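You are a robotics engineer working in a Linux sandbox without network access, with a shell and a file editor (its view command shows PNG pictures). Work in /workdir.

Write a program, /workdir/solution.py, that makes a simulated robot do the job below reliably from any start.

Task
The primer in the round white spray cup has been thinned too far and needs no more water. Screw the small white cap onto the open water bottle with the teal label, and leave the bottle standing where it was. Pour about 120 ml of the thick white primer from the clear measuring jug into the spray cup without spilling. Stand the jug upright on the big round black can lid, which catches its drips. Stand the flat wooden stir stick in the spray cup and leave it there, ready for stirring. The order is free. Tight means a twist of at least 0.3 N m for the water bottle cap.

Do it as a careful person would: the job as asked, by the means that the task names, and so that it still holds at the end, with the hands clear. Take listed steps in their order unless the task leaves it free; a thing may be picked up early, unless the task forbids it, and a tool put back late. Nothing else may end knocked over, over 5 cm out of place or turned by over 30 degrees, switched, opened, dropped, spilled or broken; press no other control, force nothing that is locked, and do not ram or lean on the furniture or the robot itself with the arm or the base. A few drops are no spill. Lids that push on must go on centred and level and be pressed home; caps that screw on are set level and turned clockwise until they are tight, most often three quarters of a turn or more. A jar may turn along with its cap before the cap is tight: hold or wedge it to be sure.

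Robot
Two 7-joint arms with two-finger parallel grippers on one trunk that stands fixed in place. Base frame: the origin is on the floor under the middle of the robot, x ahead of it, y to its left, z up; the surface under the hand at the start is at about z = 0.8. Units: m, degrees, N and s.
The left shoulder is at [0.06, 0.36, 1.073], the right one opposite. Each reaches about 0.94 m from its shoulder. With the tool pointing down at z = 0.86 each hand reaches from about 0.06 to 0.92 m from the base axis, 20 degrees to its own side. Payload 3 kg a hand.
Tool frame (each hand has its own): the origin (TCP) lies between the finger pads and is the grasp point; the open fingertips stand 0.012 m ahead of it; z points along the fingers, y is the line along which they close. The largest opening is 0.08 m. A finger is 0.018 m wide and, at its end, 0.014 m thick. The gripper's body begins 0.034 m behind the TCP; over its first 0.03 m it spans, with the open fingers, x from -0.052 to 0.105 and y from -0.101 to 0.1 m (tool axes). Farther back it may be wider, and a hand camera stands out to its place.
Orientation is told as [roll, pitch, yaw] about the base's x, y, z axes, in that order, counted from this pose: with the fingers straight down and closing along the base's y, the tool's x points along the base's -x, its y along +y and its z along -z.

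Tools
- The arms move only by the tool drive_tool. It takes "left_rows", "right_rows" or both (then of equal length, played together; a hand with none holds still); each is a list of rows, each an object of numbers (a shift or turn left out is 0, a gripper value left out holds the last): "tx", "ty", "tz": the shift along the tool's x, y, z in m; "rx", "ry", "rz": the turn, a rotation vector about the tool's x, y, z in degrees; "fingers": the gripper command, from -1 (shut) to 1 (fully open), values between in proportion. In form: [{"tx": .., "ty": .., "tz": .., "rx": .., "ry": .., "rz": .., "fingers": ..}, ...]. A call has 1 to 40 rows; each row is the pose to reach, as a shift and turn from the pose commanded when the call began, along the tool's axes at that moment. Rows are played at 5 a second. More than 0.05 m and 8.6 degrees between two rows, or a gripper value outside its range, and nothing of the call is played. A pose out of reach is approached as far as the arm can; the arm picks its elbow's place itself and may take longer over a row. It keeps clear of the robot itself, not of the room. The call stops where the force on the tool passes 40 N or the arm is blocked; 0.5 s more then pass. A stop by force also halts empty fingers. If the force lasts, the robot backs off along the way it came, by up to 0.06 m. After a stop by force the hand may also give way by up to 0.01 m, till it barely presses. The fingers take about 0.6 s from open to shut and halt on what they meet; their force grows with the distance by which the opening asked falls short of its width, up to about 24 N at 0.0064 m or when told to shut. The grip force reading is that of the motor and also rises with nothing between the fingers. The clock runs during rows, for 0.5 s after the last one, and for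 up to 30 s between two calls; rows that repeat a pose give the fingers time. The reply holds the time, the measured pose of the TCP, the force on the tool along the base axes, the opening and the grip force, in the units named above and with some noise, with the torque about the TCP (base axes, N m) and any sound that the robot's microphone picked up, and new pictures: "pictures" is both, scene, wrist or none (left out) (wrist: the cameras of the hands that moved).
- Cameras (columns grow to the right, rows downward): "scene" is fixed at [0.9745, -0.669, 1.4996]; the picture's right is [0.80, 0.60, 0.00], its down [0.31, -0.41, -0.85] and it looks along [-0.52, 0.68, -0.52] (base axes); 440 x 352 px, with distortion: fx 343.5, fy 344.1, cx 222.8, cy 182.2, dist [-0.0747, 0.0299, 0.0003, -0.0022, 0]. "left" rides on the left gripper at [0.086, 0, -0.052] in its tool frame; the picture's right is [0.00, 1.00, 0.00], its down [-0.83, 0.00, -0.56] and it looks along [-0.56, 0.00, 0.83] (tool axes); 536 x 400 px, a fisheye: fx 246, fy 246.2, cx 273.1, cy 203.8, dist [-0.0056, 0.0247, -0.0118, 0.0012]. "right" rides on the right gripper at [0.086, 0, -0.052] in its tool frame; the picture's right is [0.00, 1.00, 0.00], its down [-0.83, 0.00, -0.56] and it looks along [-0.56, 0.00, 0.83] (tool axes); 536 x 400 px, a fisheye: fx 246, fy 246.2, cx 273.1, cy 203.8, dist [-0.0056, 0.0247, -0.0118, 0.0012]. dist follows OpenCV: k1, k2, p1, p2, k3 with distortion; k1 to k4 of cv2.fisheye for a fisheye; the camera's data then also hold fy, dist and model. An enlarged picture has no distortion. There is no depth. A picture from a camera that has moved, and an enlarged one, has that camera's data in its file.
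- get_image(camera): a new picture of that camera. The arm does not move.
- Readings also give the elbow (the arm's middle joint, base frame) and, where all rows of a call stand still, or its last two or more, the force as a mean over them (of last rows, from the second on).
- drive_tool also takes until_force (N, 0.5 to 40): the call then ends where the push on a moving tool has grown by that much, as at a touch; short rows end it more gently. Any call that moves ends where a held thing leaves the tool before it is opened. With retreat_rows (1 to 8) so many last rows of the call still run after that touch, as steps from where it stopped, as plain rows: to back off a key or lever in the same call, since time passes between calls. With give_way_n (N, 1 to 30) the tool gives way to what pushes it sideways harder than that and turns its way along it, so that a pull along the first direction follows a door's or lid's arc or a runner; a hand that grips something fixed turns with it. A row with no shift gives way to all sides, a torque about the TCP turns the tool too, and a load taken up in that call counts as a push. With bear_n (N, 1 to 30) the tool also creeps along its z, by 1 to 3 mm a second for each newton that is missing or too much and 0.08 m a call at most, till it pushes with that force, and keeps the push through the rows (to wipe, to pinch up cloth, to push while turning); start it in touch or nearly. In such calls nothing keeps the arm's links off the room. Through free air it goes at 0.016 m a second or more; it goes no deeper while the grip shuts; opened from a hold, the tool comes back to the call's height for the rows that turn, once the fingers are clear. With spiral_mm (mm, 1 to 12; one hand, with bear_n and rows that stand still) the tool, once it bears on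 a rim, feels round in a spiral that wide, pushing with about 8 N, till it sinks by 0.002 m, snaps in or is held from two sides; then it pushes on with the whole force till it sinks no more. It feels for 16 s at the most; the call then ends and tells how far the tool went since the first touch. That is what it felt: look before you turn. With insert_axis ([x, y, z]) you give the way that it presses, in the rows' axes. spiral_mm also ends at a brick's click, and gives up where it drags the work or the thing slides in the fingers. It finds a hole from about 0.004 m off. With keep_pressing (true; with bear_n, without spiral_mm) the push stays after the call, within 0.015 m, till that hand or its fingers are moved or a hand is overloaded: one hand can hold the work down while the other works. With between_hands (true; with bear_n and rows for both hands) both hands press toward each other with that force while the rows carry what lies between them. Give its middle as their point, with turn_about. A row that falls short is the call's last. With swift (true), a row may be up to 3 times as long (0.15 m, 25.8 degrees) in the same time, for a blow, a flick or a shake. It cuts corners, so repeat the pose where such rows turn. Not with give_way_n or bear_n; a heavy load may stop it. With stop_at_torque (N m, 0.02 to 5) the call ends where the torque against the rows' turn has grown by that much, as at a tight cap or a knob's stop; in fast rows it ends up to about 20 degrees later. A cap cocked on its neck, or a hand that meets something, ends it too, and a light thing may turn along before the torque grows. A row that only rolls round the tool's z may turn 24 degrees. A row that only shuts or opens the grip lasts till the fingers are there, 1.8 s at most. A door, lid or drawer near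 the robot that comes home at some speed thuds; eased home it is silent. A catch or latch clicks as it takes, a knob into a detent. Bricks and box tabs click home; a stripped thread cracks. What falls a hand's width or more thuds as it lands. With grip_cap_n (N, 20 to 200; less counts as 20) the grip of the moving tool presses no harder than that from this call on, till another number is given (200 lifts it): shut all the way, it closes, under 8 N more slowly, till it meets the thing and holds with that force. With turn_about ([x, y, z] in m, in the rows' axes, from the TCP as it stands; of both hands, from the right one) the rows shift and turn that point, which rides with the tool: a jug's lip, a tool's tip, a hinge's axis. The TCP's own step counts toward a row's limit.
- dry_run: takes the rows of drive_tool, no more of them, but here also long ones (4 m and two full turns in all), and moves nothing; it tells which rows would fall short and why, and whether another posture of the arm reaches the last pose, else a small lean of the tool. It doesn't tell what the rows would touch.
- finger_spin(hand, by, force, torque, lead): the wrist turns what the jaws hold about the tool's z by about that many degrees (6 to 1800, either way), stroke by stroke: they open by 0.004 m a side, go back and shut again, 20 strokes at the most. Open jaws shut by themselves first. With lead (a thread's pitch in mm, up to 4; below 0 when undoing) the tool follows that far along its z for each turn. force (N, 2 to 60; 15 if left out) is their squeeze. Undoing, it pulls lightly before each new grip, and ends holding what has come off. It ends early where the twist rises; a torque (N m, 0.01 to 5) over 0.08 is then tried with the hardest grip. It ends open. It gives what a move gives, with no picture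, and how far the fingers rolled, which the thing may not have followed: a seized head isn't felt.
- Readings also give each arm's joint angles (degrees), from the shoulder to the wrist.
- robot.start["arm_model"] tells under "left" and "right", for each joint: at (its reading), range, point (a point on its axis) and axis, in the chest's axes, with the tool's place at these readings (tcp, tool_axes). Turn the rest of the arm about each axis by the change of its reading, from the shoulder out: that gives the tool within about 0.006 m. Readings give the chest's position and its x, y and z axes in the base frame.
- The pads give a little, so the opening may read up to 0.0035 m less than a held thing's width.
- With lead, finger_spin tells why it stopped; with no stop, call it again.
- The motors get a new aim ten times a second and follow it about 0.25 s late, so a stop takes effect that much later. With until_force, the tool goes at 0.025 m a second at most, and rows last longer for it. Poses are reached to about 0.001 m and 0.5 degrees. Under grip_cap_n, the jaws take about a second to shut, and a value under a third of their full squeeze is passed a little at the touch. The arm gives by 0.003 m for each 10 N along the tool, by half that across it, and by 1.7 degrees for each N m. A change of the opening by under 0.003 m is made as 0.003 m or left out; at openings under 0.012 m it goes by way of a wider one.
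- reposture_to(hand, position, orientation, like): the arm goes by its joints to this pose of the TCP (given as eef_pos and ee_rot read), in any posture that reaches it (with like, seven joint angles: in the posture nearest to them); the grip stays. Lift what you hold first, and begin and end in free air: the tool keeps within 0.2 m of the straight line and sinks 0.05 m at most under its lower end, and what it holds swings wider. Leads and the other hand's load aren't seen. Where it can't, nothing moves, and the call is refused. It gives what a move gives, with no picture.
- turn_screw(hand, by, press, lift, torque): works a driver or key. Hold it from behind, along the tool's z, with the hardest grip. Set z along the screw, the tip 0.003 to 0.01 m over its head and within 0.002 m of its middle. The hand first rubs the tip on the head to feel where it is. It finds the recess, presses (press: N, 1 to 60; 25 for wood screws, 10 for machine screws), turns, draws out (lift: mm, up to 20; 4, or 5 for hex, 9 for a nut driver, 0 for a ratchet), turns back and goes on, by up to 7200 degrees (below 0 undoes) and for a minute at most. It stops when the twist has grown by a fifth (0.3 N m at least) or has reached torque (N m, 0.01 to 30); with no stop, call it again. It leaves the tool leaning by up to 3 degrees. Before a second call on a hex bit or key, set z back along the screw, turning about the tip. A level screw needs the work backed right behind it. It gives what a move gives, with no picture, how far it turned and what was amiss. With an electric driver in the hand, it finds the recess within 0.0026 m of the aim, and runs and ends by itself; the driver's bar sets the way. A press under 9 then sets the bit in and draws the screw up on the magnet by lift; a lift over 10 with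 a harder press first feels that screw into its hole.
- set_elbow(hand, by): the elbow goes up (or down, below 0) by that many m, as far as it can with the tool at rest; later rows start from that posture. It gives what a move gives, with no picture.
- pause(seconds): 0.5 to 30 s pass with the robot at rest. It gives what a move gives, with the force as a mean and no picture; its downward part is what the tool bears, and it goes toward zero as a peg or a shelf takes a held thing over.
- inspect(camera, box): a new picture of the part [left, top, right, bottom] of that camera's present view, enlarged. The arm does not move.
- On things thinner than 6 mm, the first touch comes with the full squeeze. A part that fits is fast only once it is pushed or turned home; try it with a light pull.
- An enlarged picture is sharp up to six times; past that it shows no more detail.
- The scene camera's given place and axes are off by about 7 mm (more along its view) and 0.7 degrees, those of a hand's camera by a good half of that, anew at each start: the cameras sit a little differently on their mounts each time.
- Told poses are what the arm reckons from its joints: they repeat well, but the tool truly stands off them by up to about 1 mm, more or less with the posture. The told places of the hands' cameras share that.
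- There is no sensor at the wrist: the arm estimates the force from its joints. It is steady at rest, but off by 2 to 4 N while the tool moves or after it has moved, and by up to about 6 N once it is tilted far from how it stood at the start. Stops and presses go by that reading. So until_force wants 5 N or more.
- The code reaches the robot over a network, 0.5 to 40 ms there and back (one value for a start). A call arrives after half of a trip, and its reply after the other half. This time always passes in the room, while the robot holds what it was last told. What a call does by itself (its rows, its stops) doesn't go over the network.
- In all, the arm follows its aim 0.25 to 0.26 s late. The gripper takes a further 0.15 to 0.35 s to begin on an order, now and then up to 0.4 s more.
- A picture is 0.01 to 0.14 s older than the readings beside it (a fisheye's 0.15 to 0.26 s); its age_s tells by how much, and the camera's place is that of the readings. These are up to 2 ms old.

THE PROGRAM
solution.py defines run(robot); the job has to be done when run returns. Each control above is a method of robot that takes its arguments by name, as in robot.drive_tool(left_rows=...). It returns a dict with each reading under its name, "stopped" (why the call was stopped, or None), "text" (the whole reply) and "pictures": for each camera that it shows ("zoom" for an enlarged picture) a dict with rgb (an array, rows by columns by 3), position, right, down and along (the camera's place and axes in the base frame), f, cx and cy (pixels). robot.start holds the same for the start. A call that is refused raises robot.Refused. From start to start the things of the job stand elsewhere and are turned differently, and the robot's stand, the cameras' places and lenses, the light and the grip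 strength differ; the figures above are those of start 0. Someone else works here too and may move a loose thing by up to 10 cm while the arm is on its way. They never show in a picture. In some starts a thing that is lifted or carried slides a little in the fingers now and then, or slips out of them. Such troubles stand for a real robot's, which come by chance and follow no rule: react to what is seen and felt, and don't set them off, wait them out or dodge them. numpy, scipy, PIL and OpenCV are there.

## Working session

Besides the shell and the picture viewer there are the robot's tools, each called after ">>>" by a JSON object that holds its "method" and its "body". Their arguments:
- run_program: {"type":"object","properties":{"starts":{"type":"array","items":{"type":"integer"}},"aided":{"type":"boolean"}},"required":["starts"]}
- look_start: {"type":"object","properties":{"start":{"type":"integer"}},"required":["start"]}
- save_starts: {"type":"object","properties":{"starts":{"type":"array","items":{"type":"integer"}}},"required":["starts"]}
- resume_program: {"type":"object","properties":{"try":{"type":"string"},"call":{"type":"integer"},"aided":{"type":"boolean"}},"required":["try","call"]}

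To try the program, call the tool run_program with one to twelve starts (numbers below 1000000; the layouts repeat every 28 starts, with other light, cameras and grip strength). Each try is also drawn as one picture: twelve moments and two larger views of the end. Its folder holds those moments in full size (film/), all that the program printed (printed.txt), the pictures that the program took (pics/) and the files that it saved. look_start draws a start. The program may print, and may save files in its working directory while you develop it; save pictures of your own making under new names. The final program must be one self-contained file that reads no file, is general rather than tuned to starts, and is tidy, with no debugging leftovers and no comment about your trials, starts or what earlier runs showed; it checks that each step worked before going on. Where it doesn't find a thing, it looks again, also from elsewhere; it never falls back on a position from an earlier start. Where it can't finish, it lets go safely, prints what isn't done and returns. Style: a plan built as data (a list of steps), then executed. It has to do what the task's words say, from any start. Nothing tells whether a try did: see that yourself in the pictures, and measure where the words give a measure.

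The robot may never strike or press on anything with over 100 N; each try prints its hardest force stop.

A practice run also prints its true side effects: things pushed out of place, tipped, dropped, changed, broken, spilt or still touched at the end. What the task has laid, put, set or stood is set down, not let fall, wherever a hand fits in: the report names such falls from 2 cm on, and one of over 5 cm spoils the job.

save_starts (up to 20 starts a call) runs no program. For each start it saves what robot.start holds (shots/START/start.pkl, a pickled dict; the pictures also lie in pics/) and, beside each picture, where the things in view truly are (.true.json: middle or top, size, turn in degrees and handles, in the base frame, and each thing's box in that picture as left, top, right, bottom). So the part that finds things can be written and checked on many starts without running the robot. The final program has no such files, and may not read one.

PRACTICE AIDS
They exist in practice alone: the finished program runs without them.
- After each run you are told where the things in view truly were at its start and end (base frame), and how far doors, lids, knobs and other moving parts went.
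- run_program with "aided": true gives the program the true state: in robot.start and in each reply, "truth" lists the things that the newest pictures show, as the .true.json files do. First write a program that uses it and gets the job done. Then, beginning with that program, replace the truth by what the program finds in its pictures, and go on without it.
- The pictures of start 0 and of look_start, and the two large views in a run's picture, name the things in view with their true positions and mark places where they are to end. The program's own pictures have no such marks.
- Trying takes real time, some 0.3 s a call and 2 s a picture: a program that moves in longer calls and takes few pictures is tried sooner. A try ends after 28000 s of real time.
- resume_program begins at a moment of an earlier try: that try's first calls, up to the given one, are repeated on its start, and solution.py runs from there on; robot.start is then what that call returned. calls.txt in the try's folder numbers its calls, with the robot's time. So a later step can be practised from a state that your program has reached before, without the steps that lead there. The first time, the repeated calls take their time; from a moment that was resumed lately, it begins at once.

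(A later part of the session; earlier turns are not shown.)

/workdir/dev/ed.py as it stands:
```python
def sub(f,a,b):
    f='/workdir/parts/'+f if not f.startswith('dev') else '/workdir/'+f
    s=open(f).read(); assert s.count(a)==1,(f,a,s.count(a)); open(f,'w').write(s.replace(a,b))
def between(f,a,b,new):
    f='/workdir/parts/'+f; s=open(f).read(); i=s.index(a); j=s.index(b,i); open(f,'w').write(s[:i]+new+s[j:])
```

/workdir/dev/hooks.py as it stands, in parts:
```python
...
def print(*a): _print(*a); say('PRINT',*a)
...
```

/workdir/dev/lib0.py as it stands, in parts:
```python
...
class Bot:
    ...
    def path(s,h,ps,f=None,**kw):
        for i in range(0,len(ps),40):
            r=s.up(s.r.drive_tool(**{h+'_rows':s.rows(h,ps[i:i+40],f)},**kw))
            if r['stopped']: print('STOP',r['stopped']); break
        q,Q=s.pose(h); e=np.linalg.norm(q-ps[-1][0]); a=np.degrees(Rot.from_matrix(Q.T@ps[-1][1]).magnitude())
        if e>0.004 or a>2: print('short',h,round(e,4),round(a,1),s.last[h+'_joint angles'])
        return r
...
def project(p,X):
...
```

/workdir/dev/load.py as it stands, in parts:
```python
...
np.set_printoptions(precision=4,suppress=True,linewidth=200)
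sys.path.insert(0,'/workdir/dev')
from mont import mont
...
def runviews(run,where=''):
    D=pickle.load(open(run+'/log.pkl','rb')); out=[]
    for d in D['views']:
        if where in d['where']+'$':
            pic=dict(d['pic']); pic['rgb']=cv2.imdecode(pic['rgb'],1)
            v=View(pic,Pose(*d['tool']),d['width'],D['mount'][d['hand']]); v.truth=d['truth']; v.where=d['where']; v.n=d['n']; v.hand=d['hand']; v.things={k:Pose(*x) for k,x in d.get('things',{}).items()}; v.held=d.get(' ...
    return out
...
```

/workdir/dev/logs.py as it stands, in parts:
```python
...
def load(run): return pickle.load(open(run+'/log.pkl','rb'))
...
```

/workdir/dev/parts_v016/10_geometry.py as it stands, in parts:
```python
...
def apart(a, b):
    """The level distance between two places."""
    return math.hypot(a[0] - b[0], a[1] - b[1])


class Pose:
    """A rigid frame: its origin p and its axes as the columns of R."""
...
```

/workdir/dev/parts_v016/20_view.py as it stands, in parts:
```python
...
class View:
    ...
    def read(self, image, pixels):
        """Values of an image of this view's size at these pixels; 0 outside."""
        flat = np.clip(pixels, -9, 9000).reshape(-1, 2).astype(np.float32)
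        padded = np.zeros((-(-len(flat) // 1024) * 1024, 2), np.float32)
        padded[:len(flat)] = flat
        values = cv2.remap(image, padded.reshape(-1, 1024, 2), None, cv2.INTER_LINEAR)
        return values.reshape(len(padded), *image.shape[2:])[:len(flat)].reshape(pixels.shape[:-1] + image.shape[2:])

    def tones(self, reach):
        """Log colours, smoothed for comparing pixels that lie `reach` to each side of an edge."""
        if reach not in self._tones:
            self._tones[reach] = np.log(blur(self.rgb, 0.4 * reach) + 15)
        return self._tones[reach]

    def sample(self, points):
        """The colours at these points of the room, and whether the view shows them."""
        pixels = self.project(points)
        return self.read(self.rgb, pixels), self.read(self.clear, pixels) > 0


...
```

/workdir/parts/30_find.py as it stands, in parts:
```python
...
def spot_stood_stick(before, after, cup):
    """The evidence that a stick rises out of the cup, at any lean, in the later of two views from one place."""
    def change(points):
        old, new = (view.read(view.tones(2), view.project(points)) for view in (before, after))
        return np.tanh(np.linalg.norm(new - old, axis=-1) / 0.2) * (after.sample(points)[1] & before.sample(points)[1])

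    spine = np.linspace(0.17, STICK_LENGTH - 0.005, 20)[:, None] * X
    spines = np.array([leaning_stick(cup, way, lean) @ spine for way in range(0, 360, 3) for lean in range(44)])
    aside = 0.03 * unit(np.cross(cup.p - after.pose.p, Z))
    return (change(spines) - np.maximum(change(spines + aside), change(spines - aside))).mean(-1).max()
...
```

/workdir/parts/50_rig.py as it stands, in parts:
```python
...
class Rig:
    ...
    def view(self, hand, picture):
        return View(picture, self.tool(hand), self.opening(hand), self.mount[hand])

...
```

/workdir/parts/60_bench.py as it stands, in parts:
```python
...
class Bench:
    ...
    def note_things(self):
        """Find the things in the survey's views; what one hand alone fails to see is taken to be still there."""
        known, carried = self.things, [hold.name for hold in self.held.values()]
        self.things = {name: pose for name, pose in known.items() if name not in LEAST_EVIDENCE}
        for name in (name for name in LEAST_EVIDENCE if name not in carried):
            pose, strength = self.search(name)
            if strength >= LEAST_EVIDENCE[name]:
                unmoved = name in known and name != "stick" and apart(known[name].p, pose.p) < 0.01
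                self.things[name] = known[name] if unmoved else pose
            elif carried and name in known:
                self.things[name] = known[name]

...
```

View /tmp/a.png

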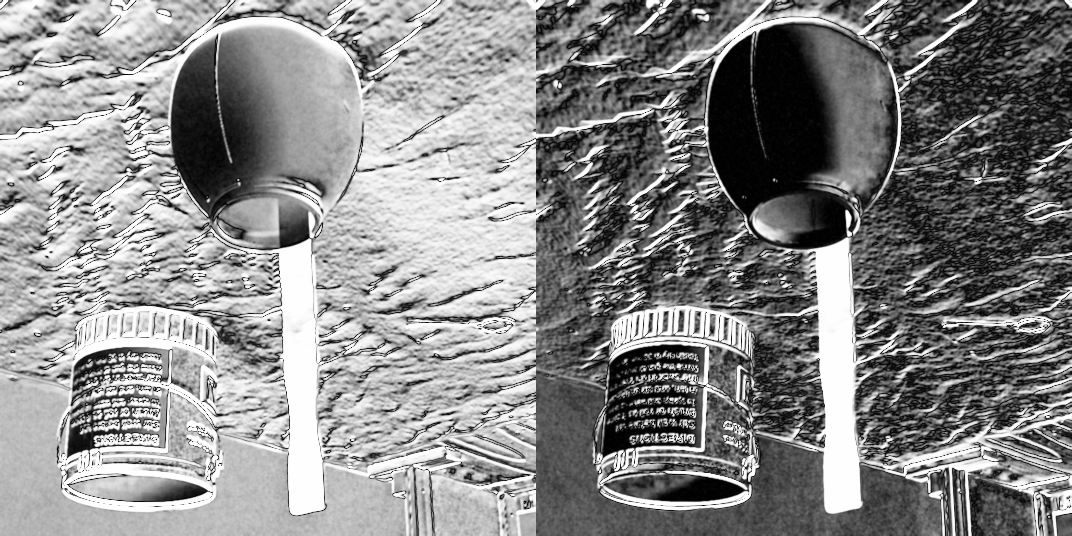

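```bash
cd /workdir; cat > /tmp/e.py <<'E'
import sys; sys.path.insert(0,'/workdir/dev')
from ed import *
sub('30_find.py','''    def change(points):
        old, new = (view.read(view.tones(2), view.project(points)) for view in (before, after))
        return np.tanh(np.linalg.norm(new - old, axis=-1) / 0.2) * (after.sample(points)[1] & before.sample(points)[1])
''','''    def change(points):
        old, new = (view.read(view.tones(2), view.project(points)) for view in (before, after))
        seen = after.sample(points)[1] & before.sample(points)[1]
        return np.tanh(np.linalg.norm(new - old - exposure, axis=-1) / 0.25) * seen

    exposure = np.median(after.tones(2), axis=(0, 1)) - np.median(before.tones(2), axis=(0, 1))
''')
sub('60_bench.py','''                unmoved = name in known and name != "stick" and apart(known[name].p, pose.p) < 0.01
                self.things[name] = known[name] if unmoved else pose
''','''                if name in known and name != "stick":
                    pose = known[name] if apart(known[name].p, pose.p) < 0.01 else Pose(pose.p, known[name].R)
                self.things[name] = pose
''')
E
python /tmp/e.py; sed -n '/^def spot_stood_stick/,/^def standing/p' parts/30_find.py
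cat > dev/t_b.py <<'E'
exec(open('/workdir/dev/load.py').read())
for r in ('019_start102','019_start96','019_start92'):
    V=runviews('runs/'+r,'watch_cup')
    bs=[v for v in V if v.where.startswith('plan')]; As=[v for v in V if not v.where.startswith('plan')]
    b=bs[-1]
    cup=b.things['cup']
    print(r,[round(float(spot_stood_stick(b,a,cup)),2) for a in As],'neg',[round(float(spot_stood_stick(x,b,cup)),2) for x in bs[:-1]])
E
python dev/t_b.py; cat parts/70_primer.py parts/75_cap.py
```

```text
def spot_stood_stick(before, after, cup):
    """The evidence that a stick rises out of the cup, at any lean, in the later of two views from one place."""
    def change(points):
        old, new = (view.read(view.tones(2), view.project(points)) for view in (before, after))
        seen = after.sample(points)[1] & before.sample(points)[1]
        return np.tanh(np.linalg.norm(new - old - exposure, axis=-1) / 0.25) * seen

    exposure = np.median(after.tones(2), axis=(0, 1)) - np.median(before.tones(2), axis=(0, 1))

    spine = np.linspace(0.17, STICK_LENGTH - 0.005, 20)[:, None] * X
    spines = np.array([leaning_stick(cup, way, lean) @ spine for way in range(0, 360, 3) for lean in range(44)])
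    aside = 0.03 * unit(np.cross(cup.p - after.pose.p, Z))
    return (change(spines) - np.maximum(change(spines + aside), change(spines - aside))).mean(-1).max()


def standing(name, base):
019_start102 [0.84, 0.86] neg []
019_start96 [0.76] neg [0.1, 0.1, 0.1, 0.16]
019_start92 [0.79] neg []


# ----------------------------------------------------------------------------- pouring the primer

PORTION, PORTION_SLACK = 120.0, 12.0             # ml
LID_TOP = BENCH + 0.008


def jug_grip(around, lean, flipped):
    """The tool in the jug's frame when it pinches the wall `around` degrees from the handle."""
    out, height = heading(180 + around), JUG_TOP - (0.024 - 0.0003 * abs(lean))
    z = unit(-Z - 0.066 * out)
    y = unit(out - z * (out @ z)) * (-1 if flipped else 1)
    z = turn(y, lean) @ z
    return Pose((bore(height) + 0.001) * out + height * Z, np.column_stack([np.cross(y, z), y, z]))


def sag(grip, volume):
    """By how many degrees the tilted jug hangs farther over than the hand that holds it."""
    return 0.0036 * volume - 0.02 * abs(math.degrees(math.asin(grip.R[2, 0])))


def pouring(cup, way, tilt, above=0.022):
    """The jug with its spout over the cup's mouth, pointing along the azimuth `way`."""
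    spout = Pose(at(cup.p, CUP_TOP + above) + 0.002 * heading(way), turn(Z, way) @ turn(Y, tilt))
    return spout @ Pose((-SPOUT_TIP, 0, -JUG_TOP))


class Primer:
    """Pours by the jug's tilt, measures by the level left in it, and stands the jug on the lid."""

    def __init__(self, bench):
        self.bench, self.rig = bench, bench.rig
        self.hand = self.grip = self.way = None
        self.full = self.left = None             # ml in the jug at first and now
        self.pours, self.spout_is_clear = 0, False

    def is_poured(self):
        return self.full is not None and self.full - self.left > PORTION - PORTION_SLACK

    def is_on_lid(self):
        things = self.bench.things
        return "jug" in things and "lid" in things and apart(things["jug"].p, things["lid"].p) < 0.02

    def examine_jug(self):
        """Look straight down into the jug for its place, its spout and the primer's level."""
        bench = self.bench
        bench.need("jug", "lid")
        foot, lid = bench.things["jug"].p, bench.things["lid"].p
        foot = at(foot, LID_TOP if apart(foot, lid) < 0.084 else BENCH)
        hand = nearest_hand(lid)                 # one camera measures before and after, so that its error cancels
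        if apart(shoulder(hand), foot) > 0.75:
            hand = OTHER[hand]
        bench.park(OTHER[hand])
        bench.hover(hand, foot, 1.17)
        view = self.rig.zoom(hand, foot + 0.13 * Z, 0.098)
        found, level, share = fit_primer(view, Pose(foot))
        expect(share > 0.5 and apart(found, foot) < 0.02, "the jug is not where it was")
        spout, lead = fit_spout(view, found)
        bench.things["jug"], self.spout_is_clear = Pose(found, turn(Z, spout)), lead > 0.05
        self.left = millilitres(level)
        self.full = self.full or self.left
        print(f"the jug holds {self.left:.0f} ml")

    def grips(self, hand):
        """The ways for a hand to take the jug and later stand it on the lid, each with its cost."""
        expect(self.spout_is_clear, "the jug's spout cannot be made out")
        things, fingers = self.bench.things, hand_points(0.03)
        lid = [Pose(at(things["lid"].p, LID_TOP), turn(Z, yaw)) for yaw in range(0, 360, 30)]
        for around, lean, flipped in itertools.product((26, -26, 36, -36, 50, -50), (0, 12, -12, 22, -22), (False, True)):
            grip = jug_grip(around, lean, flipped)
            grasp = things["jug"] @ grip
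            cost = (abs(around) / 50 + abs(lean) / 60 + strain(hand, grasp, grasp + 0.23 * Z)
                    + min(strain(hand, jug @ grip, jug @ grip + 0.22 * Z) for jug in lid)
                    + crowding(clearance(things, grasp @ fingers, ["jug"]), 0.006, 0.03))
            if cost < math.inf:
                yield cost, grip

    def plan_pour(self):
        bench = self.bench
        bench.need("jug", "cup", "lid", "bottle")
        bench.examine_cup()
        bench.park(*SIDES)
        jug, cup, options = bench.things["jug"], bench.things["cup"], []
        for hand in SIDES:
            home = azimuth(shoulder(hand) - cup.p)
            for (cost, grip), way in itertools.product(self.grips(hand), home + np.arange(-90, 91, 15)):
                poses = [pouring(cup, way, 45, 0.19), pouring(cup, way, 52), pouring(cup, way, 78)]
                cost += strain(hand, *(pose @ grip for pose in poses)) + abs(abs(way - home) - 50) / 200
                if cost < math.inf:
                    points = np.concatenate([grip @ HAND_BODY[::3], JUG_BODY[::2]])
                    gap = min(clearance(bench.things, pose @ points, ["jug", "cup"]) for pose in poses)
                    options.append((cost + crowding(gap, 0.015, 0.06), hand, grip, way))

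        def way_of(hand, grip, way):
            load = np.concatenate([OPEN_HAND, grip.inverse() @ JUG_BODY])
            return (bench.way_to(hand, jug @ grip) + bench.way_to(hand, pouring(cup, way, 45, 0.06) @ grip, load, jug @ grip)
                    + [pouring(cup, way, tilt) @ grip for tilt in (52, 78)])

        self.hand, self.grip, self.way = bench.choose(options, way_of, "pour")

    def plan_carry(self):
        bench = self.bench
        bench.park(*SIDES)
        jug, options = bench.things["jug"], [(cost, hand, grip) for hand in SIDES for cost, grip in self.grips(hand)]
        self.hand, self.grip = bench.choose(options, lambda hand, grip: bench.way_to(hand, jug @ grip), "the jug")

    def take_jug(self):
        bench, rig, hand = self.bench, self.rig, self.hand
        grasp = bench.things["jug"] @ self.grip
        rig.move(hand, bench.way_to(hand, grasp + 0.05 * Z), opening=0.028)
        bench.confirm("jug", rig.look(hand))
        bench.take(hand, "jug", grasp, (0.002, 0.009), JUG_BODY)

    def tip_jug(self):
        """Tilt the jug over the cup just so far that the portion runs out, and wait until it has."""
        bench, rig, hand = self.bench, self.rig, self.hand
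        cup = bench.things["cup"]
        keep = self.full - PORTION - 7 * max(0, self.pours - 1)       # aim lower where even a second pour fell short

        def tilted(*tilts, above=0.022):
            return [pouring(cup, self.way, tilt, above) @ self.grip for tilt in tilts]

        ready, tilt = tilt_keeping(self.left) - 9, tilt_keeping(keep) - sag(self.grip, keep)
        for way, pace in ((bench.way_to(hand, *tilted(45, above=0.06)), 0.6), (tilted(ready), 0.3)):
            rig.move(hand, way, pace=pace)
            bench.confirm("cup", bench.watch(OTHER[hand], cup.p + 0.06 * Z))
        try:
            for tilts, seconds in ((np.linspace(ready, tilt - 1, 30)[1:], 3), ([tilt], 13)):
                rig.move(hand, tilted(*tilts))
                rig.call("pause", seconds=seconds)
            self.pours += 1
        finally:
            rig.follow({hand: tilted(ready)}, pace=0.25)
            rig.call("pause", seconds=4)         # the last drips fall into the cup
        rig.move(hand, tilted(45, above=0.06), pace=0.3, settle=0)

    def stand_jug(self):
        bench, rig, hand, grip = self.bench, self.rig, self.hand, self.grip
        lid, points, options = bench.things["lid"], np.concatenate([grip @ HAND_BODY[::2], JUG_BODY]), []
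        for yaw in range(0, 360, 15):
            jug = Pose(at(lid.p, LID_TOP), turn(Z, yaw))
            options.append((strain(hand, jug @ grip, jug @ grip + 0.22 * Z) + bench.turning(hand, jug @ grip)
                            + crowding(clearance(bench.things, jug @ points, ["lid", "stick"]), 0.01, 0.06), hand, jug))
        _, jug = bench.choose(options, lambda hand, jug: bench.way_to(hand, jug @ grip), "the lid")
        rig.move(hand, bench.way_to(hand, jug @ grip + 0.03 * Z), pace=0.6)
        bench.confirm("lid", bench.watch(OTHER[hand], lid.p))
        bench.lower(hand, jug @ grip, 0.004)
        bench.release(hand)
        bench.things["jug"] = jug


# ----------------------------------------------------------------------------- capping the bottle

SCREWER, HOLDER = "right", "left"
CAP_BODY = circle(0.005 * Z, 0.015, 8)
SEATED = BOTTLE_TOP - 0.0048                     # the height of the cap's open end when it rests on the thread
TWIST = 0.45                                     # N m, with a margin over the 0.3 that count as tight
LEAST_TURN = 150                                 # degrees; a cap that binds sooner sits cocked


class Cap:
    """One hand holds the bottle while the other seats the cap and screws it tight."""

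    def __init__(self, bench):
        self.bench, self.rig = bench, bench.rig
        self.on_neck = self.tight = False
        self.turned = 0.0

    def is_tight(self):
        return self.on_neck and self.tight

    def examine_bottle(self):
        self.bench.need("bottle")
        self.bench.park(HOLDER)
        self.examine_neck()

    def examine_neck(self):
        """Look straight down on the bottle for its exact place, and whether the cap is on it."""
        bench, bottle = self.bench, self.bench.things["bottle"]
        bench.hover(SCREWER, bottle.p, 1.125)
        view = self.rig.zoom(SCREWER, at(bottle.p, BOTTLE_TOP), 0.03)
        found, strength = fit_round(view, "fitted cap", Pose(at(bottle.p, SEATED)))
        self.on_neck = strength > 0.6
        if not self.on_neck:
            found, share = fit_neck(view, bottle, unit(at(self.rig.tool(HOLDER).R[:, 1], 0)))
            expect(share > 0.35, "the bottle is not where it was")
        bench.things["bottle"] = Pose(at(found.p, BENCH))

    def examine_cap(self):
        bench = self.bench
        bench.need("cap", "bottle")
        cap = bench.things["cap"]
        bench.hover(SCREWER, cap.p, 1.12)
        found, strength = fit_round(self.rig.zoom(SCREWER, cap.p, 0.04), "cap", cap)
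        expect(strength > 0.5, "the cap is not where it was")
        bench.things["cap"] = found

    def grasp_cap(self):
        """Take the cap from the bench, if possible as it is needed for screwing; returns the hand and its lean."""
        bench, rig = self.bench, self.rig
        self.examine_cap()
        bench.park(SCREWER)
        cap, points, options = bench.things["cap"], hand_points(0.046), []
        for yaw, lean in itertools.product(range(0, 360, 15), (0, 8, -8, 15, -15, -25)):
            grasp = Pose(cap.p + (FINGERTIP + 0.0001 * abs(lean)) * Z, tool_axes(yaw, lean))
            gap = min(clearance(bench.things, (grasp + up * Z) @ points, ["cap"]) for up in (0, 0.05))
            for hand in SIDES:
                cost = 3 * ((hand, lean) != (SCREWER, 0)) + abs(lean) / 30 + crowding(gap, 0.004, 0.025)
                options.append((cost + strain(hand, grasp) + bench.turning(hand, grasp), hand, grasp, lean))
        hand, grasp, lean = bench.choose(options, lambda hand, grasp, _: bench.way_to(hand, grasp), "the cap")
        rig.move(hand, bench.way_to(hand, grasp + 0.03 * Z), opening=0.046)
        bench.confirm("cap", rig.zoom(hand, cap.p, 0.04))
        bench.take(hand, "cap", grasp, (0.026, 0.033), CAP_BODY)
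        return hand, lean

    def shift_cap(self, hand):
        """Set the held cap down away from tall things and from the screwing hand's shoulder."""
        bench, place = self.bench, self.bench.held[hand].stood.p
        bench.put_down(hand, lambda shift: bench.hemmed_in(place + shift)
                       + 20 * max(0.0, 0.34 - apart(place + shift, shoulder(SCREWER))))
        bench.park(hand)

    def take_cap(self):
        """Take the cap with the screwing hand's fingers straight down; where there is no room for that, shift it first."""
        if self.on_neck:
            return
        for _ in range(4):
            hand, lean = self.grasp_cap()
            if (hand, lean) == (SCREWER, 0):
                return
            self.shift_cap(hand)
        raise Trouble("there is no room to take the cap level")

    def held_cap(self):
        """Where the cap's open end is in the tool's frame."""
        rig = self.rig
        expect(rig.opening(SCREWER) > 0.026, "the cap has slipped out of the fingers")
        offset, share = fit_held_cap([rig.zoom(SCREWER, rig.tool(SCREWER) @ (0.008 * Z), 0.025)])
        return offset if share > 0.4 else FINGERTIP * Z

    def screwing_pose(self):
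        neck = at(self.bench.things["bottle"].p, SEATED + FINGERTIP)
        return Pose(neck, tool_axes(azimuth(neck - shoulder(SCREWER)) - 45 * SIDES[SCREWER]))

    def way_to_neck(self, goal):
        """A way that passes well above the holding hand."""
        return self.bench.way_to(SCREWER, goal, load=np.array([0.085 * Z]))

    def hold_bottle(self):
        bench, rig = self.bench, self.rig
        bench.park(SCREWER)
        bottle, options = bench.things["bottle"], []
        out = azimuth(bottle.p - shoulder(HOLDER))
        for way, (lean, roll, height) in itertools.product(out + np.arange(-80, 81, 10), ((76, 0, 0.905), (86, 180, 0.89))):
            grasp = Pose(at(bottle.p, height) - 0.005 * heading(way), tool_axes(way, lean) @ turn(Z, roll))
            before = grasp + -0.06 * heading(way)
            gap = min(clearance(bench.things, pose @ OPEN_HAND, ["bottle"]) for pose in (grasp, before))
            options.append((strain(HOLDER, grasp, before) + crowding(gap, 0.012, 0.05) + roll / 360, HOLDER, before, grasp))
        screwing = self.screwing_pose()
        turning = self.way_to_neck(screwing) + [screwing @ Pose(R=turn(Z, angle)) for angle in (60, 0, -60)]
        _, before, grasp = bench.choose(options, lambda hand, before, grasp: bench.way_to(hand, before) + [grasp],
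                                        "hold the bottle", then=turning)
        rig.move(HOLDER, bench.way_to(HOLDER, before), opening=0.08)
        self.examine_neck()
        shift = bench.things["bottle"].p - bottle.p
        rig.move(HOLDER, [before + shift, grasp + shift], pace=0.2, until_force=8)
        rig.grip(HOLDER, 0.056)                  # lightly for now: a firm grip presses the neck oval
        bench.held[HOLDER] = Hold("bottle", bench.things["bottle"], rig.tool(HOLDER), OPEN_HAND)
        self.examine_neck()

    def seat_cap(self):
        """Set the cap on the neck and feel round until it has sunk onto the thread."""
        bench, rig = self.bench, self.rig
        if SCREWER not in bench.held:
            return
        self.turned, self.tight = 0.0, False
        for _ in range(3):
            seat = self.screwing_pose() @ Pose(-self.held_cap()[1] * Y)
            rig.move(SCREWER, self.way_to_neck(seat + 0.02 * Z), pace=0.5)
            bench.lower(SCREWER, seat, 0.004)
            rig.call("drive_tool", **{f"{SCREWER}_rows": [{"tz": 0.0}] * 3}, bear_n=8, spiral_mm=4)
            if -0.004 < rig.tool(SCREWER).p[2] - self.held_cap()[2] - SEATED < 0.0022:
                rig.grip(SCREWER, 0.042)
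                del bench.held[SCREWER]
                return
            rig.move(SCREWER, [rig.tool(SCREWER) + 0.02 * Z], pace=0.2)
        raise Trouble("the cap does not sink onto the neck")

    def tighten(self):
        bench, rig, screwing = self.bench, self.rig, self.screwing_pose()
        expect(rig.grip(HOLDER, 0.048) > 0.05, "the bottle is not between the fingers")
        if apart(rig.tool(SCREWER).p, screwing.p) > 0.012:
            rig.move(SCREWER, self.way_to_neck(screwing + 0.03 * Z), pace=0.5, opening=0.042)
        rig.move(SCREWER, [screwing], pace=0.15, until_force=8)
        reply = rig.call("finger_spin", hand=SCREWER, by=540, force=24, torque=TWIST, lead=3)
        self.turned += reply["fingers rolled"]
        expect("torque asked" in (reply["stopped"] or ""), f"the cap did not come tight: {reply['stopped']}")
        if self.turned < LEAST_TURN:
            rig.call("finger_spin", hand=SCREWER, by=-self.turned - 45, force=40, lead=-3)
            self.turned = 0.0
            raise Trouble("the cap bound too soon and was turned back")
        self.tight = True
        rig.move(SCREWER, [rig.tool(SCREWER) + 0.09 * Z], pace=0.4)
        bench.park(SCREWER)
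        bench.release(HOLDER)
```

```bash
cd /workdir; cat > /tmp/e.py <<'E'
import sys; sys.path.insert(0,'/workdir/dev')
from ed import *
sub('30_find.py','''    def change(points):
        old, new = (view.read(view.tones(2), view.project(points)) for view in (before, after))
        seen = after.sample(points)[1] & before.sample(points)[1]
        return np.tanh(np.linalg.norm(new - old - exposure, axis=-1) / 0.25) * seen

    exposure = np.median(after.tones(2), axis=(0, 1)) - np.median(before.tones(2), axis=(0, 1))

''','''    exposure = np.median(after.tones(2), axis=(0, 1)) - np.median(before.tones(2), axis=(0, 1))

    def change(points):
        old, new = (view.read(view.tones(2), view.project(points)) for view in (before, after))
        seen = after.sample(points)[1] & before.sample(points)[1]
        return np.tanh(np.linalg.norm(new - old - exposure, axis=-1) / 0.25) * seen

''')
E
python /tmp/e.py; dev/build.sh dev/hooks.py; python -c "import ast;ast.parse(open('solution.py').read())"; tail -5 solution.py; cp -r parts dev/parts_v020
```

```text
    o=_choose(self,options,way_of,what,then)
    if "the cap" in what: say("  ~ plan cap",o[0],"lean",o[2])
    if 'stand the stick' in what: say('  ~ plan',o[0],'along %.3f yaw %.0f way %.0f side %d'%(o[1].p[0],azimuth(-o[1].R[:,0]),o[2],o[3]))
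    return o
Bench.choose=_c
```

>>> {"method": "run_program", "body": {"starts": [112,113,114,115,116,117,118,119,120,121,122,123]}}

```text
start 112: the program ran to its end; ended at 370 s after 149 calls; force stops 1, the hardest at 40 N; side effects: none; picture: runs/020_start112/film.png
truly, at the start (base frame, m): water bottle middle [0.386, -0.261, 0.899], turned -81.0 degrees; measuring jug middle [0.475, 0.018, 0.872], turned 87.0 degrees; spray cup middle [0.852, 0.028, 0.86], turned 4.0 degrees; primer can lid middle [0.48, 0.28, 0.804], turned -90.0 degrees; stir stick middle [0.338, 0.05, 0.802], turned -97.0 degrees; water bottle cap middle [0.47, -0.25, 0.805], turned -90.0 degrees
truly, at the end (base frame, m): water bottle middle [0.386, -0.26, 0.899], turned -79.0 degrees; measuring jug middle [0.49, 0.269, 0.881], turned -47.0 degrees; spray cup middle [0.851, 0.027, 0.86], turned 3.0 degrees; primer can lid middle [0.48, 0.28, 0.804], turned -90.0 degrees; stir stick middle [0.884, 0.03, 0.957], turned -176.0 degrees; water bottle cap middle [0.386, -0.26, 0.997], turned 63.0 degrees
truly, parts that move: primer can bail turns from 127 (shut) to 0 (open) degrees: 127 at the start, 127 to 127 on the way, 127 at the end
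the jug holds 323 ml
the jug holds 207 ml
the jug holds 209 ml
done: pour about 120 ml of primer into the spray cup
done: stand the jug on the can lid
done: screw the cap onto the water bottle
done: stand the stir stick in the spray cup
calls 149 clock 370.1 real 2511

start 113: the program ran to its end; ended at 404 s after 153 calls; force stops 0; side effects: none; picture: runs/020_start113/film.png
truly, at the start (base frame, m): water bottle middle [0.454, -0.36, 0.899], turned -35.0 degrees; measuring jug middle [0.494, -0.013, 0.872], turned -89.0 degrees; spray cup middle [0.673, -0.162, 0.86], turned 170.0 degrees; primer can lid middle [0.48, 0.28, 0.804], turned -90.0 degrees; stir stick middle [0.344, -0.098, 0.802], turned 108.0 degrees; water bottle cap middle [0.47, -0.25, 0.805], turned -90.0 degrees
truly, at the end (base frame, m): water bottle middle [0.455, -0.359, 0.899], turned -45.0 degrees; measuring jug middle [0.473, 0.27, 0.881], turned -119.0 degrees; spray cup middle [0.674, -0.164, 0.86], turned 170.0 degrees; primer can lid middle [0.48, 0.28, 0.804], turned -90.0 degrees; stir stick middle [0.683, -0.195, 0.956], turned 106.0 degrees; water bottle cap middle [0.455, -0.359, 0.997], turned -2.0 degrees; gun battery latch middle [0.646, 0.77, 1.032], turned to -0.0 degrees (shut 0.0, open 45.0)
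truly, parts that move: gun battery latch turns from 0 (shut) to 45 (open) degrees: -0 at the start, -0 to -0 on the way, -0 at the end; primer can bail turns from 127 (shut) to 0 (open) degrees: 127 at the start, 127 to 127 on the way, 127 at the end
the jug holds 296 ml
the jug holds 175 ml
the jug holds 174 ml
stand the stir stick in the spray cup: the stick no longer shows where it was
done: pour about 120 ml of primer into the spray cup
done: stand the jug on the can lid
done: screw the cap onto the water bottle
done: stand the stir stick in the spray cup
calls 153 clock 404.4 real 2322

start 114: the program ran to its end; ended at 556 s after 214 calls; force stops 0; side effects: none; picture: runs/020_start114/film.png
truly, at the start (base frame, m): water bottle middle [0.395, -0.177, 0.899], turned 12.0 degrees; measuring jug middle [0.39, 0.029, 0.872], turned -86.0 degrees; spray cup middle [0.858, -0.129, 0.86], turned -121.0 degrees; primer can lid middle [0.38, 0.28, 0.804], turned -90.0 degrees; stir stick middle [0.27, -0.05, 0.802], turned -90.0 degrees; water bottle cap middle [0.37, -0.25, 0.805], turned -90.0 degrees
truly, at the end (base frame, m): water bottle middle [0.394, -0.177, 0.899], turned 16.0 degrees; measuring jug middle [0.394, 0.273, 0.881], turned -22.0 degrees; spray cup middle [0.859, -0.128, 0.86], turned -120.0 degrees; primer can lid middle [0.38, 0.28, 0.804], turned -90.0 degrees; stir stick middle [0.887, -0.108, 0.956], turned -145.0 degrees; gun battery middle [0.606, 0.764, 1.031], turned -6.0 degrees; water bottle cap middle [0.394, -0.177, 0.997], turned 57.0 degrees
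truly, parts that move: gun battery latch turns from 0 (shut) to 45 (open) degrees: -0 at the start, -0 to -0 on the way, -0 at the end
the jug holds 344 ml
the jug holds 259 ml
the jug holds 220 ml
the jug holds 220 ml
stand the stir stick in the spray cup: the right hand ended 0.000 m and 0 degrees off its goal: stopped in row 5 (right hand): the held thing left the tool; the commanded pose is now the measured one
done: pour about 120 ml of primer into the spray cup
done: stand the jug on the can lid
done: screw the cap onto the water bottle
done: stand the stir stick in the spray cup
calls 214 clock 555.9 real 3313

start 115: the program ran to its end; ended at 320 s after 127 calls; force stops 0; side effects: none; picture: runs/020_start115/film.png
truly, at the start (base frame, m): water bottle middle [0.564, -0.047, 0.899], turned 32.0 degrees; measuring jug middle [0.529, 0.119, 0.872], turned 63.0 degrees; spray cup middle [0.766, 0.215, 0.86], turned 98.0 degrees; primer can lid middle [0.53, 0.33, 0.804], turned -90.0 degrees; stir stick middle [0.402, -0.195, 0.802], turned 92.0 degrees; water bottle cap middle [0.52, -0.2, 0.805], turned -90.0 degrees
truly, at the end (base frame, m): water bottle middle [0.564, -0.047, 0.899], turned 39.0 degrees; measuring jug middle [0.54, 0.342, 0.881], turned 25.0 degrees; spray cup middle [0.766, 0.217, 0.86], turned 98.0 degrees; primer can lid middle [0.53, 0.33, 0.804], turned -90.0 degrees; stir stick middle [0.755, 0.245, 0.957], turned -71.0 degrees
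truly, parts that move: primer can bail turns from 127 (shut) to 0 (open) degrees: 127 at the start, 127 to 127 on the way, 127 at the end
the jug holds 336 ml
the jug holds 221 ml
the jug holds 224 ml
done: pour about 120 ml of primer into the spray cup
done: stand the jug on the can lid
done: screw the cap onto the water bottle
done: stand the stir stick in the spray cup
calls 127 clock 319.9 real 2536

start 116: the program ran to its end; ended at 341 s after 131 calls; force stops 0; side effects: none; picture: runs/020_start116/film.png
truly, at the start (base frame, m): water bottle middle [0.348, -0.12, 0.899], turned 93.0 degrees; measuring jug middle [0.41, 0.065, 0.872], turned -90.0 degrees; spray cup middle [0.694, -0.124, 0.86], turned -146.0 degrees; primer can lid middle [0.38, 0.28, 0.804], turned -90.0 degrees; stir stick middle [0.282, -0.196, 0.802], turned 87.0 degrees; water bottle cap middle [0.37, -0.25, 0.805], turned -90.0 degrees
truly, at the end (base frame, m): water bottle middle [0.346, -0.12, 0.899], turned 86.0 degrees; measuring jug middle [0.38, 0.269, 0.881], turned -95.0 degrees; spray cup middle [0.694, -0.124, 0.86], turned -146.0 degrees; primer can lid middle [0.38, 0.28, 0.804], turned -90.0 degrees; stir stick middle [0.689, -0.093, 0.957], turned -83.0 degrees; gun battery middle [0.606, 0.764, 1.031], turned -6.0 degrees
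the jug holds 376 ml
the jug holds 239 ml
the jug holds 239 ml
done: pour about 120 ml of primer into the spray cup
done: stand the jug on the can lid
done: screw the cap onto the water bottle
done: stand the stir stick in the spray cup
calls 130 clock 340.8 real 2190

start 117: the program ran to its end; ended at 446 s after 183 calls; force stops 0; side effects: none; picture: runs/020_start117/film.png
truly, at the start (base frame, m): water bottle middle [0.336, -0.233, 0.899], turned 45.0 degrees; measuring jug middle [0.364, -0.03, 0.872], turned 81.0 degrees; spray cup middle [0.611, -0.016, 0.86], turned -76.0 degrees; primer can lid middle [0.38, 0.18, 0.804], turned -90.0 degrees; stir stick middle [0.225, -0.115, 0.802], turned 90.0 degrees; water bottle cap middle [0.37, -0.35, 0.805], turned -90.0 degrees; paint can key middle [0.784, 0.121, 0.803], turned -51.0 degrees
truly, at the end (base frame, m): water bottle middle [0.334, -0.233, 0.899], turned 50.0 degrees; measuring jug middle [0.395, 0.184, 0.881], turned 15.0 degrees; spray cup middle [0.613, -0.016, 0.86], turned -75.0 degrees; primer can lid middle [0.38, 0.18, 0.804], turned -90.0 degrees; stir stick middle [0.643, -0.015, 0.957], turned -178.0 degrees; gun battery latch middle [0.546, 0.67, 1.032], turned to -0.0 degrees (shut 0.0, open 45.0); gun battery middle [0.606, 0.664, 1.031], turned -6.0 degrees; water bottle cap middle [0.334, -0.233, 0.997], turned 151.0 degrees; spray gun middle [0.676, 0.657, 0.911], turned -6.0 degrees
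truly, parts that move: gun battery latch turns from 0 (shut) to 45 (open) degrees: -0 at the start, -0 to -0 on the way, -0 at the end; spray gun flow knob turns from 0 (shut) to 180 (open) degrees: 90 at the start, 90 to 90 on the way, 90 at the end
the jug holds 312 ml
the jug holds 191 ml
the jug holds 194 ml
stand the stir stick in the spray cup: no hand finds a way to stand the stick
done: pour about 120 ml of primer into the spray cup
done: stand the jug on the can lid
done: screw the cap onto the water bottle
done: stand the stir stick in the spray cup
calls 183 clock 445.7 real 2778

start 118: the program ran to its end; ended at 637 s after 239 calls; force stops 0; side effects: none; picture: runs/020_start118/film.png
truly, at the start (base frame, m): water bottle middle [0.513, -0.069, 0.899], turned 124.0 degrees; measuring jug middle [0.51, 0.115, 0.872], turned -90.0 degrees; spray cup middle [0.738, -0.056, 0.86], turned 80.0 degrees; primer can lid middle [0.48, 0.33, 0.804], turned -90.0 degrees; stir stick middle [0.356, 0.082, 0.802], turned -110.0 degrees; water bottle cap middle [0.47, -0.2, 0.805], turned -90.0 degrees
truly, at the end (base frame, m): water bottle middle [0.508, -0.07, 0.899], turned 112.0 degrees; measuring jug middle [0.48, 0.318, 0.881], turned -93.0 degrees; spray cup middle [0.739, -0.056, 0.86], turned 79.0 degrees; primer can lid middle [0.48, 0.33, 0.804], turned -90.0 degrees; stir stick middle [0.735, -0.087, 0.957], turned 82.0 degrees
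the jug holds 358 ml
the jug holds 256 ml
the jug holds 228 ml
the jug holds 229 ml
screw the cap onto the water bottle: the bottle is not where it was
screw the cap onto the water bottle: the bottle is not where it was
screw the cap onto the water bottle: the bottle is not where it was
screw the cap onto the water bottle: the bottle is not where it was
screw the cap onto the water bottle: the bottle is not where it was
done: pour about 120 ml of primer into the spray cup
done: stand the jug on the can lid
NOT DONE: screw the cap onto the water bottle
done: stand the stir stick in the spray cup
calls 239 clock 636.6 real 3247

start 119: the program ran to its end; ended at 783 s after 268 calls; force stops 1, the hardest at 43 N; side effects: water bottle tipped; spilled 145 ml or g; spilled 66 ml, which were soaked up; water bottle was pushed out of place; something was spilt; picture: runs/020_start119/film.png
truly, at the start (base frame, m): water bottle middle [0.437, -0.224, 0.899], turned -6.0 degrees; measuring jug middle [0.424, -0.039, 0.872], turned 105.0 degrees; spray cup middle [0.803, -0.111, 0.86], turned -95.0 degrees; primer can lid middle [0.43, 0.23, 0.804], turned -90.0 degrees; stir stick middle [0.306, -0.059, 0.802], turned -90.0 degrees; water bottle cap middle [0.42, -0.3, 0.805], turned -90.0 degrees
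truly, at the end (base frame, m): water bottle middle [0.476, -0.12, 0.83], turned -6.0 degrees; measuring jug middle [0.424, 0.249, 0.881], turned 105.0 degrees; spray cup middle [0.804, -0.111, 0.86], turned -93.0 degrees; primer can lid middle [0.43, 0.23, 0.804], turned -90.0 degrees; stir stick middle [0.836, -0.113, 0.957], turned 178.0 degrees; gun battery latch middle [0.596, 0.72, 1.032], turned to -0.0 degrees (shut 0.0, open 45.0); gun battery middle [0.656, 0.714, 1.031], turned -6.0 degrees
truly, parts that move: primer can bail turns from 127 (shut) to 0 (open) degrees: 127 at the start, 127 to 127 on the way, 127 at the end; gun battery latch turns from 0 (shut) to 45 (open) degrees: -0 at the start, -0 to -0 on the way, -0 at the end
the jug holds 332 ml
the jug holds 206 ml
the jug holds 208 ml
screw the cap onto the water bottle: the left hand ended 0.037 m and 2 degrees off its goal: stopped in row 31 (left hand): the force on the tool passed its limit at 43 N (the readings are from after the stop); the commanded pose is now the measured one
screw the cap onto the water bottle: the bottle is not where it was
screw the cap onto the water bottle: the bottle is not where it was
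screw the cap onto the water bottle: the bottle is not where it was
screw the cap onto the water bottle: the bottle is not where it was
screw the cap onto the water bottle: the bottle is not where it was
done: pour about 120 ml of primer into the spray cup
done: stand the jug on the can lid
NOT DONE: screw the cap onto the water bottle
done: stand the stir stick in the spray cup
calls 268 clock 783.3 real 4223

start 120: the program ran to its end; ended at 1087 s after 382 calls; force stops 0; side effects: water bottle/cap tipped; picture: runs/020_start120/film.png
truly, at the start (base frame, m): water bottle middle [0.403, 0.022, 0.899], turned -32.0 degrees; measuring jug middle [0.338, 0.196, 0.872], turned -11.0 degrees; spray cup middle [0.623, -0.135, 0.86], turned -152.0 degrees; primer can lid middle [0.43, 0.38, 0.804], turned -90.0 degrees; stir stick middle [0.278, -0.052, 0.802], turned 84.0 degrees; water bottle cap middle [0.42, -0.15, 0.805], turned -90.0 degrees
truly, at the end (base frame, m): water bottle middle [0.403, 0.026, 0.899], turned -20.0 degrees; measuring jug middle [0.442, 0.371, 0.881], turned -53.0 degrees; spray cup middle [0.622, -0.136, 0.86], turned -150.0 degrees; primer can lid middle [0.429, 0.379, 0.804], turned -90.0 degrees; stir stick middle [0.617, -0.167, 0.957], turned 81.0 degrees
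the jug holds 412 ml
the jug holds 297 ml
the jug holds 297 ml
screw the cap onto the water bottle: the right hand ended 0.079 m and 124 degrees off its goal: stopped in row 2 (left hand): the held thing left the tool; the commanded pose is now the measured one
screw the cap onto the water bottle: the cap does not sink onto the neck
screw the cap onto the water bottle: the cap does not sink onto the neck
screw the cap onto the water bottle: the right hand ended 0.031 m and 0 degrees off its goal: stopped in row 8 (right hand): the held thing left the tool; the commanded pose is now the measured one
screw the cap onto the water bottle: the cap did not come tight: None
done: pour about 120 ml of primer into the spray cup
done: stand the jug on the can lid
NOT DONE: screw the cap onto the water bottle
done: stand the stir stick in the spray cup
calls 382 clock 1087.3 real 3798

start 121: the program ran to its end; ended at 494 s after 197 calls; force stops 0; side effects: none; picture: runs/020_start121/film.png
truly, at the start (base frame, m): water bottle middle [0.387, -0.363, 0.899], turned -91.0 degrees; measuring jug middle [0.41, 0.065, 0.872], turned -90.0 degrees; spray cup middle [0.729, 0.004, 0.86], turned -80.0 degrees; primer can lid middle [0.38, 0.28, 0.804], turned -90.0 degrees; stir stick middle [0.254, -0.071, 0.802], turned -86.0 degrees; paint can key middle [0.784, 0.221, 0.803], turned -51.0 degrees
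truly, at the end (base frame, m): water bottle middle [0.387, -0.371, 0.899], turned -100.0 degrees; measuring jug middle [0.385, 0.265, 0.881], turned -57.0 degrees; spray cup middle [0.73, 0.004, 0.86], turned -80.0 degrees; primer can lid middle [0.38, 0.28, 0.804], turned -90.0 degrees; stir stick middle [0.761, 0.005, 0.957], turned -179.0 degrees; water bottle cap middle [0.387, -0.371, 0.997], turned 87.0 degrees
truly, parts that move: primer can bail turns from 127 (shut) to 0 (open) degrees: 127 at the start, 127 to 127 on the way, 127 at the end
the jug holds 374 ml
the jug holds 248 ml
the jug holds 247 ml
screw the cap onto the water bottle: the bottle is not where it was
screw the cap onto the water bottle: the bottle is not where it was
screw the cap onto the water bottle: the bottle is not where it was
screw the cap onto the water bottle: the bottle is not where it was
screw the cap onto the water bottle: the bottle is not where it was
done: pour about 120 ml of primer into the spray cup
done: stand the jug on the can lid
NOT DONE: screw the cap onto the water bottle
done: stand the stir stick in the spray cup
calls 197 clock 494.4 real 2396

start 122: the program ran to its end; ended at 471 s after 187 calls; force stops 0; side effects: none; picture: runs/020_start122/film.png
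truly, at the start (base frame, m): water bottle middle [0.442, -0.102, 0.899], turned 21.0 degrees; measuring jug middle [0.413, 0.066, 0.872], turned -91.0 degrees; spray cup middle [0.657, 0.197, 0.86], turned 23.0 degrees; primer can lid middle [0.43, 0.33, 0.804], turned -90.0 degrees; stir stick middle [0.32, 0.0, 0.802], turned -90.0 degrees; water bottle cap middle [0.42, -0.2, 0.805], turned -90.0 degrees
truly, at the end (base frame, m): water bottle middle [0.441, -0.101, 0.899], turned 26.0 degrees; measuring jug middle [0.44, 0.321, 0.881], turned -68.0 degrees; spray cup middle [0.659, 0.201, 0.86], turned 24.0 degrees; primer can lid middle [0.43, 0.33, 0.804], turned -90.0 degrees; stir stick middle [0.667, 0.231, 0.957], turned -105.0 degrees
the jug holds 377 ml
the jug holds 291 ml
the jug holds 261 ml
the jug holds 261 ml
stand the stir stick in the spray cup: the stick no longer shows where it was
done: pour about 120 ml of primer into the spray cup
done: stand the jug on the can lid
done: screw the cap onto the water bottle
done: stand the stir stick in the spray cup
calls 187 clock 471.0 real 3307

start 123: the program ran to its end; ended at 324 s after 127 calls; force stops 0; side effects: none; picture: runs/020_start123/film.png
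truly, at the start (base frame, m): water bottle middle [0.391, -0.22, 0.899], turned 104.0 degrees; measuring jug middle [0.375, -0.061, 0.872], turned -66.0 degrees; spray cup middle [0.704, -0.363, 0.86], turned 55.0 degrees; primer can lid middle [0.38, 0.18, 0.804], turned -90.0 degrees; stir stick middle [0.27, -0.15, 0.802], turned -90.0 degrees; water bottle cap middle [0.37, -0.35, 0.805], turned -90.0 degrees; paint can key middle [0.784, 0.121, 0.803], turned -51.0 degrees
truly, at the end (base frame, m): water bottle middle [0.391, -0.22, 0.899], turned 110.0 degrees; measuring jug middle [0.391, 0.172, 0.881], turned -46.0 degrees; spray cup middle [0.704, -0.361, 0.86], turned 57.0 degrees; primer can lid middle [0.38, 0.18, 0.804], turned -90.0 degrees; stir stick middle [0.732, -0.347, 0.957], turned -152.0 degrees; gun battery middle [0.606, 0.664, 1.031], turned -6.0 degrees; water bottle cap middle [0.391, -0.22, 0.997], turned 134.0 degrees; spray gun middle [0.676, 0.657, 0.911], turned -6.0 degrees
truly, parts that move: primer can bail turns from 127 (shut) to 0 (open) degrees: 127 at the start, 127 to 127 on the way, 127 at the end
the jug holds 292 ml
the jug holds 182 ml
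the jug holds 179 ml
done: pour about 120 ml of primer into the spray cup
done: stand the jug on the can lid
done: screw the cap onto the water bottle
done: stand the stir stick in the spray cup
calls 127 clock 324.2 real 2157
```

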